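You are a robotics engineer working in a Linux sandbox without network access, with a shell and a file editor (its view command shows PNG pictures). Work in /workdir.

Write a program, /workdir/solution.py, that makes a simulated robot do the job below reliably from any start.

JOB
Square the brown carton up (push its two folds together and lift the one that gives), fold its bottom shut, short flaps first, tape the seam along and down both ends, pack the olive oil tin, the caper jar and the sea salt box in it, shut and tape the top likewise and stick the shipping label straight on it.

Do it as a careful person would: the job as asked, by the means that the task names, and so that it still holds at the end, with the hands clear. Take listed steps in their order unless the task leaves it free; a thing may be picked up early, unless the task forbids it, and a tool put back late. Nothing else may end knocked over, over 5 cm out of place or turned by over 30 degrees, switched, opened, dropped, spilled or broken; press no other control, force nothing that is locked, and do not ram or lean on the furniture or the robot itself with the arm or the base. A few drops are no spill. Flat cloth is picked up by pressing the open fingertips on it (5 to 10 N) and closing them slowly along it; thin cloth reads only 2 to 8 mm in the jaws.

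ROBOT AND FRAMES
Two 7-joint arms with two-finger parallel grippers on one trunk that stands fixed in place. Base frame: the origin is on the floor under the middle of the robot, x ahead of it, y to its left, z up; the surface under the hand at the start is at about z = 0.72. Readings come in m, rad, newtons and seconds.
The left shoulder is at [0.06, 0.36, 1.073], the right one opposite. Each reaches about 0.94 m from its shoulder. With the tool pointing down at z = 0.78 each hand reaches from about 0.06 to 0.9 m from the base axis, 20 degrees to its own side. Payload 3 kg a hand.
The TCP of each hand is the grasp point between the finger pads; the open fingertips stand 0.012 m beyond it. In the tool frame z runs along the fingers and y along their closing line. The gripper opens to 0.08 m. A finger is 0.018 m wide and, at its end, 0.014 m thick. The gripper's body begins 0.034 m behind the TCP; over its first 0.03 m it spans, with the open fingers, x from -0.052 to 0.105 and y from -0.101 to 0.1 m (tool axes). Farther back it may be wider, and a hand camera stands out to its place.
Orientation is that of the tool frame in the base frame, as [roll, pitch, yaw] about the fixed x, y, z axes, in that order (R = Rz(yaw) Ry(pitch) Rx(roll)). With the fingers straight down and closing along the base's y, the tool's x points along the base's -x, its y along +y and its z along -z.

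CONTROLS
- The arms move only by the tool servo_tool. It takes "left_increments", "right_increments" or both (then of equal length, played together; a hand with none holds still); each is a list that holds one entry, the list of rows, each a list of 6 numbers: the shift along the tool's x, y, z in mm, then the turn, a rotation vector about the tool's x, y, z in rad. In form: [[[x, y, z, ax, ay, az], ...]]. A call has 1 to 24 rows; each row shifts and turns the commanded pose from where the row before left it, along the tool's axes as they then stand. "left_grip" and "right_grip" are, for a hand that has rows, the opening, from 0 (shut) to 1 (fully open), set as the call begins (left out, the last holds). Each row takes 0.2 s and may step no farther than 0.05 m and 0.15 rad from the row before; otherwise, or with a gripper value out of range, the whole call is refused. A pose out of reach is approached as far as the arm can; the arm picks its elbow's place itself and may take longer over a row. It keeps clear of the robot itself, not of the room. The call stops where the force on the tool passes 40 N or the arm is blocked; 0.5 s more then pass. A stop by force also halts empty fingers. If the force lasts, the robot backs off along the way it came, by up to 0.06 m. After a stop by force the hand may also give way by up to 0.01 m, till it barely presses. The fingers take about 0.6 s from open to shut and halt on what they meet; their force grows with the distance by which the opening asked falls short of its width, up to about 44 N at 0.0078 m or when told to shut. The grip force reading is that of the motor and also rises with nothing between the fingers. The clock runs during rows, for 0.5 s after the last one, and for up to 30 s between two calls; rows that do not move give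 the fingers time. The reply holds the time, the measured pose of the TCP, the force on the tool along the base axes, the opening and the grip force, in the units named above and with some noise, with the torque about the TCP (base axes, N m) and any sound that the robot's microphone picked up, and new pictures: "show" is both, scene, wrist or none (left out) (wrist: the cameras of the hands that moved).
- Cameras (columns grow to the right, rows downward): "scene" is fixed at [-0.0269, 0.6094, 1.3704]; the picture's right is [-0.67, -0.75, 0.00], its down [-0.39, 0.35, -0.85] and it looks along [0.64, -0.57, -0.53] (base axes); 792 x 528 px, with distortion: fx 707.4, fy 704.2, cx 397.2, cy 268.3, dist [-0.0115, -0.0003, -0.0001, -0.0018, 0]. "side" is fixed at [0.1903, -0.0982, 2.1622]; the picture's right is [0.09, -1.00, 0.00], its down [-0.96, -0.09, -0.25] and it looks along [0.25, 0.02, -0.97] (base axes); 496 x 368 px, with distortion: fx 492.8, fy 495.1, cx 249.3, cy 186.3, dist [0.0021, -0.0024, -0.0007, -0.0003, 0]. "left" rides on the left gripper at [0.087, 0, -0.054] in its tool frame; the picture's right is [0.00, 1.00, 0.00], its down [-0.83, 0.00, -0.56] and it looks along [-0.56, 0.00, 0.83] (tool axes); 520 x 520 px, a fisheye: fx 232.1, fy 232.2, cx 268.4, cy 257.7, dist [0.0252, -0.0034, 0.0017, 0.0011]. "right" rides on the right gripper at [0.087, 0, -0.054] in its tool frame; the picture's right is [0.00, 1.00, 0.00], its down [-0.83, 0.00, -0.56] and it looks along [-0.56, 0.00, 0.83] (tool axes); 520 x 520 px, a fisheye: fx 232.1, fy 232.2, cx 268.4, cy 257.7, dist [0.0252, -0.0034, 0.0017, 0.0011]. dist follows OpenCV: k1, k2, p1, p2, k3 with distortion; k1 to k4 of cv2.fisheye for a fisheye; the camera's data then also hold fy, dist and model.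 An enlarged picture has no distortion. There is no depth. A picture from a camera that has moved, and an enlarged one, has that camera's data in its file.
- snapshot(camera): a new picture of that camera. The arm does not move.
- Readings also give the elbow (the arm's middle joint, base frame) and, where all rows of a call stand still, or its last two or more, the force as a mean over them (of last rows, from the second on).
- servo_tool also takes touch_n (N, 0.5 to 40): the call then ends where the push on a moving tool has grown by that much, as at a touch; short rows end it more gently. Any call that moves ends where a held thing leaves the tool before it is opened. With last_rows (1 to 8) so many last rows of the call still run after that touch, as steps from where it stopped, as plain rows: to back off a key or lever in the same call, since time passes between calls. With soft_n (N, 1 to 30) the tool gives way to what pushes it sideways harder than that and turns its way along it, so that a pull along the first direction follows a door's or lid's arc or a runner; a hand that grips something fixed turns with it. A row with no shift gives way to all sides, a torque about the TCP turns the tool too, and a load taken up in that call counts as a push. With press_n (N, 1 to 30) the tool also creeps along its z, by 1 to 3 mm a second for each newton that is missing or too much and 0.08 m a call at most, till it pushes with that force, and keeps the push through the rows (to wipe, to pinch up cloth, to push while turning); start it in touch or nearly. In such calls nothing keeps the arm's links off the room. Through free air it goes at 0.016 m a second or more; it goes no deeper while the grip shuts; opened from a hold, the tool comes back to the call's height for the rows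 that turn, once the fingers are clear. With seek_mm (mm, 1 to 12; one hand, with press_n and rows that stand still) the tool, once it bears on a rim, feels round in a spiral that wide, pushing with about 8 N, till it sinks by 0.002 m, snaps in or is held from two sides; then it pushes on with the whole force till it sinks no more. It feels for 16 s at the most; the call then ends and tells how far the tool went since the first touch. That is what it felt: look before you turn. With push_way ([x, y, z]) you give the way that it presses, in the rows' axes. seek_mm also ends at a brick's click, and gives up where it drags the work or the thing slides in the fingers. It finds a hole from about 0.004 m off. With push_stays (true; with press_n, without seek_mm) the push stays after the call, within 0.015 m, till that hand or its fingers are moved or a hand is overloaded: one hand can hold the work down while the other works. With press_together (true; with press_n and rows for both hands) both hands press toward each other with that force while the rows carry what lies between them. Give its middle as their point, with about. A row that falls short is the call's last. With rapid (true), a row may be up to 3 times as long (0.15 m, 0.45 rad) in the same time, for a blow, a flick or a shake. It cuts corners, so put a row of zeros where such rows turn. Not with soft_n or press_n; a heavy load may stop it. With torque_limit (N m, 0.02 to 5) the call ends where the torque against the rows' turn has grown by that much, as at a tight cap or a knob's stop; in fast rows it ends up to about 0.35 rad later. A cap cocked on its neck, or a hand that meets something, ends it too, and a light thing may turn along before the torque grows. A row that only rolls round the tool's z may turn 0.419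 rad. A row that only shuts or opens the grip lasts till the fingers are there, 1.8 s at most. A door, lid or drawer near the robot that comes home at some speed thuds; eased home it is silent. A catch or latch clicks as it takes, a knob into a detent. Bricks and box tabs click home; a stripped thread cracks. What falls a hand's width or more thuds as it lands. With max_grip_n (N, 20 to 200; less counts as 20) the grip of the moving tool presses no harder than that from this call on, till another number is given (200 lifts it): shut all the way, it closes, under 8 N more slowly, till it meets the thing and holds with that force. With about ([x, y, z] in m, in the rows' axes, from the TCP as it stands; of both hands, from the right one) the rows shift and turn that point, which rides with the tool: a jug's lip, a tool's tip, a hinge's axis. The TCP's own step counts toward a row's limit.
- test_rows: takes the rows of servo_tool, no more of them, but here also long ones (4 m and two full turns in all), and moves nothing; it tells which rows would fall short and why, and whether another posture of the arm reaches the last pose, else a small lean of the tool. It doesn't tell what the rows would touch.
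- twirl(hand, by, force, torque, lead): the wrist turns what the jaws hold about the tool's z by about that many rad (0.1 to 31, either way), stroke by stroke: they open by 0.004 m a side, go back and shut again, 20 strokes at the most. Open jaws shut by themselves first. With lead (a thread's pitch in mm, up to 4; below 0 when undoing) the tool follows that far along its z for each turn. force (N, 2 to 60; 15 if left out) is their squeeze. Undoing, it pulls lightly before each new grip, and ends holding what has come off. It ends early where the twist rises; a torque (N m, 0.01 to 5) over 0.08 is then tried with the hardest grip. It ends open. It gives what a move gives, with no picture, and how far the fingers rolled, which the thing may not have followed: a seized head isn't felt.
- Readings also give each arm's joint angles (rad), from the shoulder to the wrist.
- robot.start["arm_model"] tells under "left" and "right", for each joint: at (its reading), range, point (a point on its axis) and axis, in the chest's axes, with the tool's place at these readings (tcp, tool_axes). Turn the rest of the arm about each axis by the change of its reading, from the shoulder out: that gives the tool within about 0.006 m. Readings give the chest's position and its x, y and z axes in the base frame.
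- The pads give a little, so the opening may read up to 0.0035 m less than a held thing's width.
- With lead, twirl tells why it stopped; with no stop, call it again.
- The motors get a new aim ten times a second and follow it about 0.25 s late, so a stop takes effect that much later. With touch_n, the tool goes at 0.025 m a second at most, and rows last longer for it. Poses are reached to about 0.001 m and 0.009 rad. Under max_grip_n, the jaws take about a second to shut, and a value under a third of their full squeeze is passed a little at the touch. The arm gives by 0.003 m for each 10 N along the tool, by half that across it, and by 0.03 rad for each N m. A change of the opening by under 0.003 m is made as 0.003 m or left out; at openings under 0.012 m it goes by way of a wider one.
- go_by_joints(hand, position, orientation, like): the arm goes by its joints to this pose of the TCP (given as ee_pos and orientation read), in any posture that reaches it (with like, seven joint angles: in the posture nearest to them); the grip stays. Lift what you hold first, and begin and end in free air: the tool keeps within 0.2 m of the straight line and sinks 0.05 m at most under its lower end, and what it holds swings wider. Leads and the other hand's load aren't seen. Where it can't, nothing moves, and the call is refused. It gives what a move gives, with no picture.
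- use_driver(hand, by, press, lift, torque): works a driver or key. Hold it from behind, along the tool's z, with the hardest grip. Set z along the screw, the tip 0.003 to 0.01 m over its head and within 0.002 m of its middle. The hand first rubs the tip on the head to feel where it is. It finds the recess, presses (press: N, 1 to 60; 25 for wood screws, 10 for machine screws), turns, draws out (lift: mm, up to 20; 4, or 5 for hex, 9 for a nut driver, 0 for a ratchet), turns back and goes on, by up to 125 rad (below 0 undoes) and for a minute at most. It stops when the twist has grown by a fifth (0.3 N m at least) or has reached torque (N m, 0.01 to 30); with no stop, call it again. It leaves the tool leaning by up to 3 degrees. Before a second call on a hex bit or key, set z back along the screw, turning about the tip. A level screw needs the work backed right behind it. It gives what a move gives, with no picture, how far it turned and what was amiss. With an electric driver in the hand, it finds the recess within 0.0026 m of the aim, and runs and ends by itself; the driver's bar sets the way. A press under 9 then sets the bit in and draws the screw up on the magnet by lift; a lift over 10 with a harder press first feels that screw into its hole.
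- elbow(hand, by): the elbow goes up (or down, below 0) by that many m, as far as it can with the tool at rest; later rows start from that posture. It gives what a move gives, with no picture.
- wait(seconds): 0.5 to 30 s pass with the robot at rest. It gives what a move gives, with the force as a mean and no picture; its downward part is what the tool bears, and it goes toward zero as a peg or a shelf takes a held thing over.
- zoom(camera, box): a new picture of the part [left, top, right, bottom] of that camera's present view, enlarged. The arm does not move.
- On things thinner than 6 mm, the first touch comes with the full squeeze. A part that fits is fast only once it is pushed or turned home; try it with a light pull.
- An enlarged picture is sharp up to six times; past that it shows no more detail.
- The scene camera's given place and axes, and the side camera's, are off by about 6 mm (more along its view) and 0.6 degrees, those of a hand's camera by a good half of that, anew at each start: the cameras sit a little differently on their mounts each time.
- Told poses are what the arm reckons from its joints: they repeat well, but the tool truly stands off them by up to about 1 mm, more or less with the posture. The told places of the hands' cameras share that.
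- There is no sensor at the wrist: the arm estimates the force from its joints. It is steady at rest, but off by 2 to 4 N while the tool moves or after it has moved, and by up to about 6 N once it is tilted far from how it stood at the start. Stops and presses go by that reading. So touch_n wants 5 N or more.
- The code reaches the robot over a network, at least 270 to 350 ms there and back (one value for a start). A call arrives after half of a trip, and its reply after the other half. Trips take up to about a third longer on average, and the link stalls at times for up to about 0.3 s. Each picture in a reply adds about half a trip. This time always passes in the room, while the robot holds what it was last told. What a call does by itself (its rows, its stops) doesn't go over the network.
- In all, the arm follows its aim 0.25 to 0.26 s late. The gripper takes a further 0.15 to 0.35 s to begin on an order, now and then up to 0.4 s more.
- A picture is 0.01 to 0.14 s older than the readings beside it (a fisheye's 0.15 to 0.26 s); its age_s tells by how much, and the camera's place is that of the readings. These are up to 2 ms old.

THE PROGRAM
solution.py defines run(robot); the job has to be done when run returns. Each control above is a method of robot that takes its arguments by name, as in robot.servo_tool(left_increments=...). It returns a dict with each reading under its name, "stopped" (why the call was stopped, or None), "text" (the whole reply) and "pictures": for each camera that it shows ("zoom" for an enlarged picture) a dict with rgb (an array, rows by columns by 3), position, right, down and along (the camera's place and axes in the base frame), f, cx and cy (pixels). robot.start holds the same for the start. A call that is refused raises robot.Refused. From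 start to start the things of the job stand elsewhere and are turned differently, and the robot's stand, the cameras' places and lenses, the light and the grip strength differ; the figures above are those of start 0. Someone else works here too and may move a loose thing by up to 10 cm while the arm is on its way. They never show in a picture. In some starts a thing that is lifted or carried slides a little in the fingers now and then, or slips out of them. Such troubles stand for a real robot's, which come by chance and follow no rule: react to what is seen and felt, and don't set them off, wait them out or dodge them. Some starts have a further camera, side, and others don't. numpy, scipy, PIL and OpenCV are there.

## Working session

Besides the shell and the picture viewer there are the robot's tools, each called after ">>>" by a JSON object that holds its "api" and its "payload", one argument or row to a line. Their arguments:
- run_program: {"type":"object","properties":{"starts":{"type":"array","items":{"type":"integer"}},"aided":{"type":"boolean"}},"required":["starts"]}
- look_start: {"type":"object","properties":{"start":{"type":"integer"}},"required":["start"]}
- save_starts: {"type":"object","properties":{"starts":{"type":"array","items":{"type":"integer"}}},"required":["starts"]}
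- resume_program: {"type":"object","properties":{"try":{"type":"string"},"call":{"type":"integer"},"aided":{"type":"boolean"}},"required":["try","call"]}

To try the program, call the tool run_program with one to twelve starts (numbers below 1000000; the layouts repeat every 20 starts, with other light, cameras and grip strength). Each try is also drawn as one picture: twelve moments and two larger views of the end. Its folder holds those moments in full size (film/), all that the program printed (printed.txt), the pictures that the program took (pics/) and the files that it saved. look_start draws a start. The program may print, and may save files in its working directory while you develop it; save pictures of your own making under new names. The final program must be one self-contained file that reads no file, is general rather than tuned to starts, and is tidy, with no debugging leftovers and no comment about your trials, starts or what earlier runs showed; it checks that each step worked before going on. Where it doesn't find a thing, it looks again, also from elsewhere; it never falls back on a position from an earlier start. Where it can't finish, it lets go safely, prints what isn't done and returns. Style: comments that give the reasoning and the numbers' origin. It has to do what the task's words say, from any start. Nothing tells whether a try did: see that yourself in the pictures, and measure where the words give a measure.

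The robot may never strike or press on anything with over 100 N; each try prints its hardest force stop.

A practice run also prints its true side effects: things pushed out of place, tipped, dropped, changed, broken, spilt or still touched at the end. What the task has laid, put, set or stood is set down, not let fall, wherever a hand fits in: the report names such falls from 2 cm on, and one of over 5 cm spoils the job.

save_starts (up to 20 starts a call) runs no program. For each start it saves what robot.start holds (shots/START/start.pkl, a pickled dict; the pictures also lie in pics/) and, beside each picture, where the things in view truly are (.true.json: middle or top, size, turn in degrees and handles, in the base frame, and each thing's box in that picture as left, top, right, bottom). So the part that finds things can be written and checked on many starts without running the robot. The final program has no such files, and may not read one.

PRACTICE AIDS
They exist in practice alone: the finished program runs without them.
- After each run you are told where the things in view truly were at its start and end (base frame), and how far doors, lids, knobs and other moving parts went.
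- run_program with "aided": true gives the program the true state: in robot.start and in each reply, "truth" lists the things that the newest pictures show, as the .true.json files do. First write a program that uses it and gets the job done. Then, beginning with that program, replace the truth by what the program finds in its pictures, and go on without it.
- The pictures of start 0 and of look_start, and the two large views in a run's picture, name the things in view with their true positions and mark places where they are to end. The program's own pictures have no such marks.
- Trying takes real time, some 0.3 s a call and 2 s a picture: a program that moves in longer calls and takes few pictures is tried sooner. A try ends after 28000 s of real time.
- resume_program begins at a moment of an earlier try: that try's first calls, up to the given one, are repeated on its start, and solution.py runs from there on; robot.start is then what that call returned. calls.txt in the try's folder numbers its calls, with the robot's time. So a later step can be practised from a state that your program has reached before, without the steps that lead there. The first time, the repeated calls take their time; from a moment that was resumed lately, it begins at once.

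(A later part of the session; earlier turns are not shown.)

View /tmp/a.jpg

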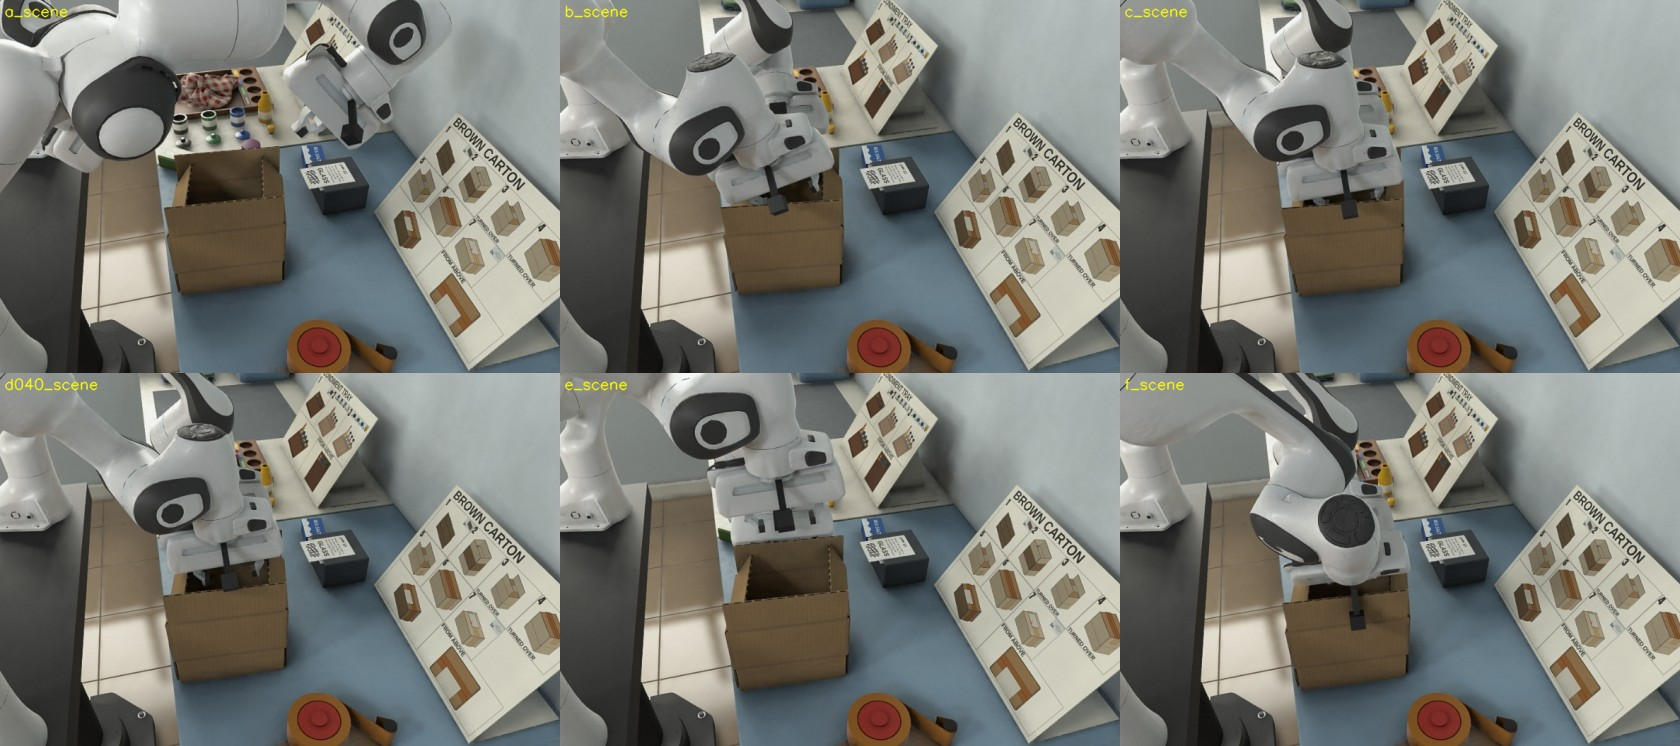

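```bash
cd /workdir; ls; cat dev/lib0.py; cat dev/mk.sh dev/L; cat dev/M
```

```text
dev
pics
runs
shots
solution.py
start0
import numpy as np, cv2, json, math
from scipy.spatial.transform import Rotation as Rot
np.set_printoptions(precision=4, suppress=True, linewidth=150)
_LOG=[]
def print(*a):
    if not _LOG: _LOG.append(open('log.txt','w'))
    _LOG[0].write(' '.join(str(x) for x in a)+'\n'); _LOG[0].flush()
def A(*a): return np.array(a, float)
def fm(v,k=0): return '('+','.join(f'{x:.{k}f}' for x in v)+')'
def unit(v): v=np.asarray(v,float); return v/np.linalg.norm(v)
def rot(axis, deg): return Rot.from_rotvec(unit(axis)*np.radians(deg)).as_matrix()
X,Y,Z=np.eye(3)
def frame(z, x):
    z=unit(z); x=unit(np.asarray(x,float)-z*np.dot(x,z)); return np.c_[x,np.cross(z,x),z]
DOWN=frame(-Z,-X)
def down(yaw): return rot(Z,yaw)@DOWN
class Bot:
    def __init__(s, robot):
        s.r=robot; s.last={}; s.truth={}; s.cmd={}; s.n=-1
        s.take(robot.start)
        if 'left_ee_pos' not in s.last: s.take(robot.wait(seconds=0.5))
        for h in ('left','right'): s.cmd[h]=s.pose(h)
    def take(s, r):
        s.n+=1
        s.last.update({k:v for k,v in r.items() if k not in('pictures',)})
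        for t in r.get('truth',[]) or []: s.truth[t['name']]=t
        return r
    def pose(s,h): return np.array(s.last[h+'_ee_pos']), Rot.from_euler('xyz',s.last[h+'_orientation']).as_matrix()
    def force(s,h): return np.array(s.last[h+'_contact_force'])
    def q(s,h): return np.array(s.last[h+'_joint angles'])
    def rows(s,h,poses):
        p,R=s.cmd[h]; out=[]
        for p2,R2 in poses:
            out.append([*(R.T@(p2-p)*1000), *Rot.from_matrix(R.T@R2).as_rotvec()]); p,R=p2,R2
        return [[float(v) for v in r] for r in out]
    def move(s, left=None, right=None, step=0.045, turn=0.14, gl=None, gr=None, hold=0, tag='', **kw):
        ways={h:(w if isinstance(w,list) else [w]) for h,w in (('left',left),('right',right)) if w is not None}
        n=max(len(w) for w in ways.values())
        ways={h:w+[w[-1]]*(n-len(w)) for h,w in ways.items()}
        cur={h:s.cmd[h] for h in ways}; P={h:[] for h in ways}
        for i in range(n):
            k=1; seg={}
            for h in ways:
                p,R=ways[h][i]; p=np.asarray(p,float); p0,R0=cur[h]
                if R is None: R=R0
                rv=Rot.from_matrix(R0.T@R).as_rotvec(); seg[h]=(p0,R0,p,rv); cur[h]=(p,R)
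                k=max(k,math.ceil(np.linalg.norm(p-p0)/step-1e-6),math.ceil(np.linalg.norm(rv)/turn-1e-6))
            for h,(p0,R0,p,rv) in seg.items():
                P[h]+=[(p0+(p-p0)*j/k,R0@Rot.from_rotvec(rv*j/k).as_matrix()) for j in range(1,k+1)]
        for h in P: P[h]+=[P[h][-1]]*hold
        N=len(next(iter(P.values()))); show=kw.pop('show',None)
        for a in range(0,N,24):
            args=dict(kw)
            for h in P: args[h+'_increments']=[s.rows(h,P[h][a:a+24])]
            if gl is not None: args['left_grip']=gl/0.08
            if gr is not None: args['right_grip']=gr/0.08
            if show and a+24>=N: args['show']=show
            r=s.take(s.r.servo_tool(**args))
            for h in P: s.cmd[h]=P[h][a:a+24][-1]
            if r['stopped'] or 'press_n' in kw or 'soft_n' in kw or 'out of reach' in r['text']:
                if r['stopped']: print('  STOP',r['stopped'][:95])
                for h in P: s.cmd[h]=s.pose(h)
                if r['stopped']: break
        s.say(tag,list(P) if tag else [],r)
        return r
    def say(s,tag,hs,r=None):
        for h in hs:
            p,R=s.pose(h); e=(p-s.cmd[h][0])*1000; ea=np.degrees(Rot.from_matrix(R@s.cmd[h][1].T).as_rotvec())
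            print(f"#{s.n} {tag} {h[0]} p{fm(p*1000,0)} e{fm(e,0)} a{np.linalg.norm(ea):.1f} F{fm(s.force(h),1)} o{s.last[h+'_opening']*1000:.1f}")
        if r is not None:
            ex=[l for l in r['text'].split('\n') if not l.startswith(('clock','left_','right_','chest','stop')) and 'joints allow' not in l]
            if ex: print('   ',ex)
    def grip(s,h,w,**kw):
        return s.move(**{h:s.cmd[h], 'g'+h[0]:w},**kw)
    def zoom(s,cam,box,name=None):
        p=s.take(s.r.zoom(camera=cam,box=[int(b) for b in box]))['pictures']['zoom']
        if name: save(p,name)
        return p
    def snap(s,cam,name=None):
        p=s.take(s.r.snapshot(camera=cam))['pictures'][cam]
        if name: save(p,name)
        return p
    def state(s,tag='',cams=('scene',),name=None):
        s.truth={}
        for c in cams: s.snap(c,name and name+'_'+c)
        t=s.truth.get('brown carton'); o=f'   [{tag}] '
        if t: o+=f"C{fm(np.array(t['centre'])*1000)} yaw{t['yaw']} tilt{t['tilt']} "
        for k in sorted(s.truth):
            if 'now' in s.truth[k] and 'carton' in k and abs(s.truth[k]['now'])>0.5: o+=''.join(w[0] if w!='back' else 'k' for w in k.split()[2:])+f"={s.truth[k]['now']:.1f} "
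        print(o)
def save(p,name):
    cv2.imwrite(name+'.png',p['rgb'][...,::-1])
    json.dump({k:(np.asarray(v).tolist()) for k,v in p.items() if k!='rgb'},open(name+'.json','w'))
def load(name):
    p=json.load(open(name+'.json')); p['rgb']=cv2.imread(name+'.png')[...,::-1].copy(); return p
def project(c,P):
    P=np.asarray(P,float); v=(P-np.array(c['position']))@np.array([c['right'],c['down'],c['along']]).T
    x,y,z=v[...,0],v[...,1],v[...,2]; m=c.get('model')
    if m=='fisheye':
        r=np.hypot(x,y)+1e-12; t=np.arctan2(r,z); k=c['dist']; d=t*(1+k[0]*t**2+k[1]*t**4+k[2]*t**6+k[3]*t**8); x,y=x/r*d,y/r*d
    else:
        x,y=x/z,y/z
        if m=='radial':
            k1,k2,p1,p2,k3=c['dist']; r2=x*x+y*y; g=1+k1*r2+k2*r2**2+k3*r2**3
            x,y=x*g+2*p1*x*y+p2*(r2+2*x*x), y*g+p1*(r2+2*y*y)+2*p2*x*y
    return np.stack([c['f']*x+c['cx'],c.get('fy',c['f'])*y+c['cy']],-1)
def rays(c,uv):
    uv=np.asarray(uv,float); x=(uv[...,0]-c['cx'])/c['f']; y=(uv[...,1]-c['cy'])/c.get('fy',c['f'])
    if c.get('model')=='fisheye':
        d=np.hypot(x,y)+1e-12; t=d.copy(); k=c['dist']
        for _ in range(8): t=d/(1+k[0]*t**2+k[1]*t**4+k[2]*t**6+k[3]*t**8)
        v=np.stack([x/d*np.sin(t),y/d*np.sin(t),np.cos(t)],-1)
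    else: v=np.stack([x,y,np.ones_like(x)],-1)
    v=v@np.array([c['right'],c['down'],c['along']]); return v/np.linalg.norm(v,axis=-1,keepdims=True)
def onz(c,uv,z):
    v=rays(c,uv); o=np.array(c['position']); return o+v*((z-o[2])/v[...,2])[...,None]
CAM=A(0.087,0,-0.054); CAMA=A(-0.562,0,0.827)
def campose(pos, along, xhint):
    """tool pose that puts the hand camera at pos looking along; xhint ~ tool x"""
    C=frame(along,xhint); R=C@frame(CAMA,X).T
    return np.asarray(pos)-R@CAM, R
T=0.72
def fingerpts(w):
    return np.array([[x,s*(w/2+y),z] for s in (1,-1) for x,y,z in [(a,b,0.012) for a in (-.009,.009) for b in (0,.014)]])
def touch(R,P,n,w=0.0):
    """TCP position at which the fingertips' foremost point along -n lies at P"""
    F=fingerpts(w)@R.T; m=F.mean(0); return P-m+n*(m@n-(F@n).min())
def cartonpose(b):
    t=b.truth; f=np.array(t['brown carton']['centre']); k=np.array(t['brown carton back wall']['centre'])
    return (f+k)/2, t['brown carton']['yaw']
#!/bin/bash
# usage: mk.sh file1 file2 ... -> solution.py
cd /workdir/dev; cat "$@" > ../solution.py
#!/bin/bash
d=$(ls -d /workdir/runs/* | sort -V | tail -1); echo $d; cat $d/log.txt | cut -c1-${1:-200}; tail -5 $d/printed.txt 2>/dev/null
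#!/usr/bin/env python3
"""M cols width names... : montage of pictures of the last run -> /tmp/a.jpg"""
import sys,glob,cv2,numpy as np,os,re
ds=sorted(glob.glob('/workdir/runs/*'),key=lambda d:int(os.path.basename(d).split('_')[0]))
d=ds[-1]; a=sys.argv[1:]
if a[0].startswith('@'): d=[x for x in ds if int(os.path.basename(x).split('_')[0])==int(a[0][1:])][0]; a=a[1:]
n,w=int(a[0]),int(a[1]); fs=[]
for p in a[2:]: fs+=sorted(glob.glob(os.path.join(d,p+'.png')))
ims=[]
for f in fs:
    i=cv2.imread(f); i=cv2.resize(i,(w,int(w*i.shape[0]/i.shape[1])),interpolation=cv2.INTER_AREA)
    cv2.putText(i,os.path.basename(f)[:-4],(4,16),0,0.5,(0,255,255),1,cv2.LINE_AA); ims.append(i)
rows=[]
for k in range(0,len(ims),n):
    r=ims[k:k+n]; h=max(i.shape[0] for i in r)
    r=np.hstack([np.pad(i,((0,h-i.shape[0]),(0,0),(0,0))) for i in r]); rows.append(np.pad(r,((0,0),(0,n*w-r.shape[1]),(0,0))))
cv2.imwrite('/tmp/a.jpg',np.vstack(rows),[1,90])
```

```bash
cd /workdir; cat dev/e14.py; cat dev/e12.py; cat dev/e4.py; cat dev/e10.py; cat dev/e8.py; ls dev; ls tries 2>/dev/null
```

```text
def run(robot):
    b=Bot(robot)
    R=rot(Z,90)@rot(Y,90)@rot(Z,-20)@frame(X,Y); b.cmd['left']=(A(0.5,-0.13,T+0.241-0.022+0.001),R)
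    b.grip('left',0.03,hold=2)
    b.move(left=(A(0.5,-0.13,1.03),R),step=0.02); b.state('stood',('scene','left'))
    c,yaw=cartonpose(b); C=rot(Z,yaw); top=0.892; o=A(c[0],c[1],top)
    up=lambda P,z:(P[0]+Z*z,P[1])
    def short(s,al,back=0,r=0.05,lean=50):
        R=C@rot(Y,s*lean)@frame(-Z,-s*Y); n=C@rot(Y,-s*al)@(s*X); u=C@rot(Y,-s*al)@Z
        return touch(R,o+C@A(s*0.105,-s*0.02,-.004)+n*(0.0037+back)+u*r,n),R
    b.move(left=up(short(-1,0,0.04),0.12),right=up(short(1,0,0.04),0.12),gl=0,gr=0)
    b.move(left=short(-1,0,0.025),right=short(1,0,0.025),tag='ready')
    b.move(left=short(-1,0),right=short(1,0),step=0.004)
    for xs in (np.arange(3,31,3),np.arange(35,86,5)):
        b.move(left=[short(-1,x) for x in xs],right=[short(1,x) for x in xs],hold=2,tag='short'); b.state()
    xs=np.arange(80,39,-8)
    b.move(left=[short(-1,x,0.003) for x in xs]+[up(short(-1,20,0.03),0.1)],right=[short(1,x,0.003) for x in xs]+[up(short(1,20,0.03),0.1)]); b.state('free',('scene','left'),name='a')
    c,yaw=cartonpose(b); C=rot(Z,yaw); o=A(c[0],c[1],top)
    def long(s,al,back=0,r=0.045,lean=60,w=0.06):
        R=C@rot(X,-s*lean)@frame(-Z,s*Y); n=C@rot(X,s*al)@(s*Y); u=C@rot(X,s*al)@Z
        return touch(R,o+C@A(0,s*0.07,0)+n*(0.0037+back)+u*r,n,w),R
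    def hold(x,z,tilt):
        R=C@rot(Y,-tilt)@frame(-Z,-Y); k=R@A(0,0,0.012)+C@rot(Y,-tilt)@A(-0.054,0,0)
        return o+C@A(x,-0.03,z)-k,R
    b.move(left=[up(long(1,0,0.08),0.12),long(1,0,0.015)],gl=0.06,tag='B')
    b.move(right=hold(-0.066,0.10,20),gr=0.08); b.move(right=hold(-0.066,0.05,20),step=0.02)
    b.move(right=hold(-0.06,0.026,20),step=0.005,tag='A1'); b.move(right=hold(-0.046,0.02,20),step=0.004,tag='A2'); b.state(name='b')
    b.move(right=[hold(-0.048,0.015,10),hold(-0.054,-0.002,0)],step=0.004,turn=0.04,hold=2,tag='A3'); b.state(name='c')
    a0=-10
    for a in (5,15,40,65,88):
        xs=np.linspace(a0,a,6)[1:]; a0=a
        r=b.move(left=[long(1,x) for x in xs],hold=2,tag=str(a),touch_n=25); b.state(name=f'd{a:03d}')
        if r['stopped']: return
    b.move(right=up(b.cmd['right'],0.12),step=0.02); b.state('Aout',name='e')
    b.move(right=[up(long(-1,0,0.03,lean=35),0.08),long(-1,0,0.012,lean=35)],gr=0.06)
    b.move(right=[long(-1,x,lean=35) for x in np.arange(-5,89,4)],hold=2,tag='2nd'); b.state('shut',name='f')
def run(robot):
    b=Bot(robot)
    R=rot(Y,90)@rot(Z,-20)@frame(X,Y); b.cmd['left']=(A(0.55,-0.2,1.0),R)
    b.move(left=(A(0.54,-0.17,0.97),R),step=0.02)
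    b.move(left=(A(0.54,-0.17,T+0.241-0.022+0.001),R),step=0.004,hold=2)
    b.grip('left',0.03,hold=2)
    b.move(left=(A(0.54,-0.17,1.03),R),step=0.02); b.state('stood',('scene','left'),name='a')
    c,yaw=cartonpose(b); C=rot(Z,yaw+90); top=0.892; print(c,yaw)
    def pose(s,al,back=0,r=0.055,lean=50):
        R=C@rot(X,-s*lean)@DOWN; n=C@rot(X,s*al)@(s*Y); up=C@rot(X,s*al)@Z
        P=A(c[0],c[1],top-.004)+C@A(-0.02,s*0.105,0)+n*(0.0037+back)+up*r
        return touch(R,P,n),R
    up=lambda P,z:(P[0]+Z*z,P[1])
    b.move(left=up(pose(1,0,0.04),0.12),right=up(pose(-1,0,0.04),0.12),gl=0,gr=0)
    b.move(left=pose(1,0,0.025),right=pose(-1,0,0.025),tag='ready'); b.state('ready',name='b')
    b.move(left=pose(1,0),right=pose(-1,0),step=0.004,hold=2,tag='0'); b.state()
    a0=0
    for a in (10,20,35,50,65,80,90,100):
        xs=np.linspace(a0,a,4)[1:]; a0=a
        b.move(left=[pose(1,x) for x in xs],right=[pose(-1,x) for x in xs],hold=2,tag=str(a)); b.state(name=f'c{a:03d}')
    b.move(left=[pose(1,x,0.003) for x in np.arange(95,59,-5)],right=[pose(-1,x,0.003) for x in np.arange(95,59,-5)],tag='rel')
    b.move(left=up(pose(1,30,0.04),0.12),right=up(pose(-1,30,0.04),0.12)); b.state('free',('scene','left'),name='d')
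T=0.72
def run(robot):
    b=Bot(robot)
    def gs(tag,name=None):
        b.truth={}; b.snap('scene',name); t=b.truth.get('red tape gun')
        if not t: b.snap('right'); t=b.truth.get('red tape gun')
        p,R=b.pose('right')
        if t: print(tag,'gun in tool',fm(R.T@(np.array(t['centre'])-p)*1000),fm(R.T@(np.array(t['handles'][0])-p)*1000),t['yaw'],t['tilt'],fm(b.q('right'),2))
    t=b.truth['red tape gun']; G=rot(Z,t['yaw']); o=np.array(t['handles'][0])+G@A(0.007,0,0)
    Tg=A(0.03,0,0.002); Rg=DOWN
    p=o+G@Tg; R=G@Rg
    b.move(right=(p+A(0,0,0.1),R),gr=0.05); b.move(right=(p,R),step=0.02); 
    b.grip('right',0,hold=3,tag='grip'); gs('gripped')
    b.move(right=(p+A(0,0,0.05),R),step=0.01,hold=3,tag='lift'); gs('lifted','lift')
    b.move(right=(p+A(0,0,0.25),R),step=0.03)
    ROLLER=A(0.222,-0.0336,0)
    G0=np.c_[-Z,X,-Y]
    def gun(P,lean):
        Gw=rot(Y,-lean)@G0
        return P+Gw@(Tg-ROLLER),Gw@Rg
    c=np.array(b.truth['brown carton']['centre']) if 'brown carton' in b.truth else A(0.476,-0.036,0.722)
    P=A(c[0]+0.09,c[1]-0.16,T+0.013+0.012)
    b.move(right=gun(P+A(0,0,0.1),20),step=0.03,turn=0.1,hold=3,tag='work'); gs('work','work')
    b.move(right=gun(P+A(0,0,0.02),20),step=0.02,hold=3,tag='near')
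    b.move(right=gun(P-A(0,0,0.015),20),step=0.002,touch_n=5,tag='touch'); gs('touch','touch')
    print('roller',b.pose('right')[0]-(gun(P,20)[0]))
    dz=(b.pose('right')[0]-(gun(P,20)[0]))[2]-0.002; P=P+A(0,0,dz)
    for k,d in enumerate([0,0.02,0.06,0.12]):
        b.move(right=gun(P-A(d,0,0),20),step=0.005,hold=3,tag=f'roll{d}'); gs('roll',f'roll{k}')
    b.zoom('right',[160,60,370,270],'w0')
    b.move(right=gun(P-A(d,0,-0.03),20),step=0.005,hold=3,tag=f'up'); gs('up','up')
    b.zoom('right',[160,60,370,270],'w1')
T=0.72
def run(robot):
    b=Bot(robot)
    l,r=b.cmd['left'],b.cmd['right']
    b.move(left=(l[0]+A(0,0.05,0.25),l[1]),right=(r[0]+A(0,-0.03,0.15),r[1]))
    b.move(right=(A(0.55,-0.55,1.1),down(0)))
    P=A(0.418,-0.25,0.846)
    R=rot(Z,-20)@frame(X,Y)
    b.move(left=[(A(0.35,-0.1,1.05),rot(Y,50)@R),(P-A(0.06,0,-0.05),R),(P-A(0.05,0,0),R)],gl=0.04,tag='pre'); b.state('pre',('scene','left'),name='a')
    b.move(left=(P,R),step=0.02,tag='at')
    b.grip('left',0,hold=3,tag='grip'); b.state('grip',name='b')
    b.move(left=(P+A(0,0.02,0.08),R),step=0.02,hold=3,tag='lift'); b.state('lift',name='c')
    b.move(left=(A(0.55,-0.2,1.0),rot(Y,90)@R),step=0.02,turn=0.1,hold=3,tag='tip'); b.state('tip',name='d')
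    R2=rot(Z,90)@rot(Y,90)@R
    b.move(left=(A(0.50,-0.13,0.97),R2),step=0.02,turn=0.1,hold=3,tag='yaw'); b.state('yaw',name='e')
    b.move(left=(A(0.50,-0.13,T+0.241-0.022+0.001),R2),step=0.004,hold=3,tag='set'); b.state('set',name='f')
    b.grip('left',0.03,hold=3,tag='open'); b.state('open',name='g')
    print(b.truth)
T=0.72
def run(robot):
    b=Bot(robot)
    t=b.truth['brown carton']; c=np.array(t['centre']); c[2]=T
    C=rot(Z,t['yaw']+90)
    def tip(side,lean,y,z,dx=0):
        R=C@rot(X,-side*lean)@frame(-Z,side*Y)
        return c+C@A(dx,y,z)-R@A(-0.009,0,0.012),R
    L=lambda d,z=0: tip(1,8,0.105-d,0.003+z); R=lambda d,z=0: tip(-1,8,-0.245+d,0.009+z)
    b.move(left=L(-0.01,0.1),right=R(-0.006,0.1),gl=0.05,gr=0.05)
    b.move(left=L(-0.01),right=R(-0.006),step=0.01,tag='down')
    b.move(left=L(0.011),right=R(0.011),step=0.002,hold=2)
    b.move(left=L(0.011),right=R(0.011,0.015),step=0.002,hold=2)
    def pre(a): return np.interp(a,[8,14,25,60,90,125],[0.011,0.006,0.003,0.002,0.001,0.0])
    def both(th,sh):
        phi=max(0,th-62); lam=np.interp(th,[30,62],[8,14])
        a=np.radians(th-phi); f=np.radians(phi); p=pre(th)
        yl=-0.105+0.21*np.cos(f)+sh; zl=0.21*np.sin(f)
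        yr=-0.105-0.14*np.cos(a)+sh; zr=0.14*np.sin(a)
        return tip(1,lam,yl+0.003*np.sin(np.radians(th))-p,zl+0.003-0.003*np.sin(f)), tip(-1,np.interp(th,[20,60],[8,0]),yr+p-0.004*np.sin(np.radians(min(th,90))),zr+0.004-0.005*np.sin(a))
    def go(ths,tag,sh):
        w=[both(x,s) for x,s in zip(ths,np.interp(ths,[10,60],[0,sh]))]
        b.move(left=[x[0] for x in w],right=[x[1] for x in w],hold=2,tag=tag); b.state(tag,name=tag)
    go(np.arange(10,63,2),'a062',-0.07)
    go(np.arange(64,123,3),'a122',-0.07); go(np.arange(119,61,-3),'b062',-0.07)
    l,r=b.cmd['left'],b.cmd['right']
    b.move(left=(l[0]+A(0,0.02,0.01),l[1]),right=(r[0]+A(0,-0.03,-0.005),r[1]),step=0.004,tag='rel')
    b.move(left=(l[0]+A(0,0.2,0.25),l[1]),right=(r[0]+A(0,-0.03,0.08),r[1]),tag='away'); b.state('away',('scene','right'),name='c')
    def drag(th1,over,tag):
        t=b.truth['brown carton']; c=np.array(t['centre']); c[2]=T; C=rot(Z,t['yaw']+90)
        th0=[b.truth[k]['now'] for k in ('brown carton left wall','brown carton right wall') if k in b.truth][0]
        Rr=C@frame(-Z,-Y)
        def P(th,d): return c+C@A(0,-0.105+0.02-0.14*np.cos(np.radians(th)),0.0074+0.14*np.sin(np.radians(th))+0.012-d),Rr
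        b.move(right=P(th0,-0.02)); b.move(right=P(th0,0),step=0.004)
        ths=np.r_[np.arange(th0+2,th1,3),th1]
        b.move(right=[P(x,over) for x in ths],hold=2,tag=tag); b.state(tag,('scene','right'),name=tag)
        b.move(right=[P(x,np.interp(x,[90,120],[-0.002,0])) for x in np.arange(th1,84,-3)]+[P(84,-0.05)]); b.state(tag+'r',('scene','right'))
    drag(121,0.002,'d121'); drag(121,0.002,'e121'); drag(150,0.002,'f150'); drag(172,0.002,'g172')
L
M
col.py
e1.py
e10.py
e11.py
e12.py
e13.py
e14.py
e2.py
e3.py
e4.py
e5.py
e6.py
e7.py
e8.py
e9.py
kin.py
lib0.py
mk.sh
tab.py
```

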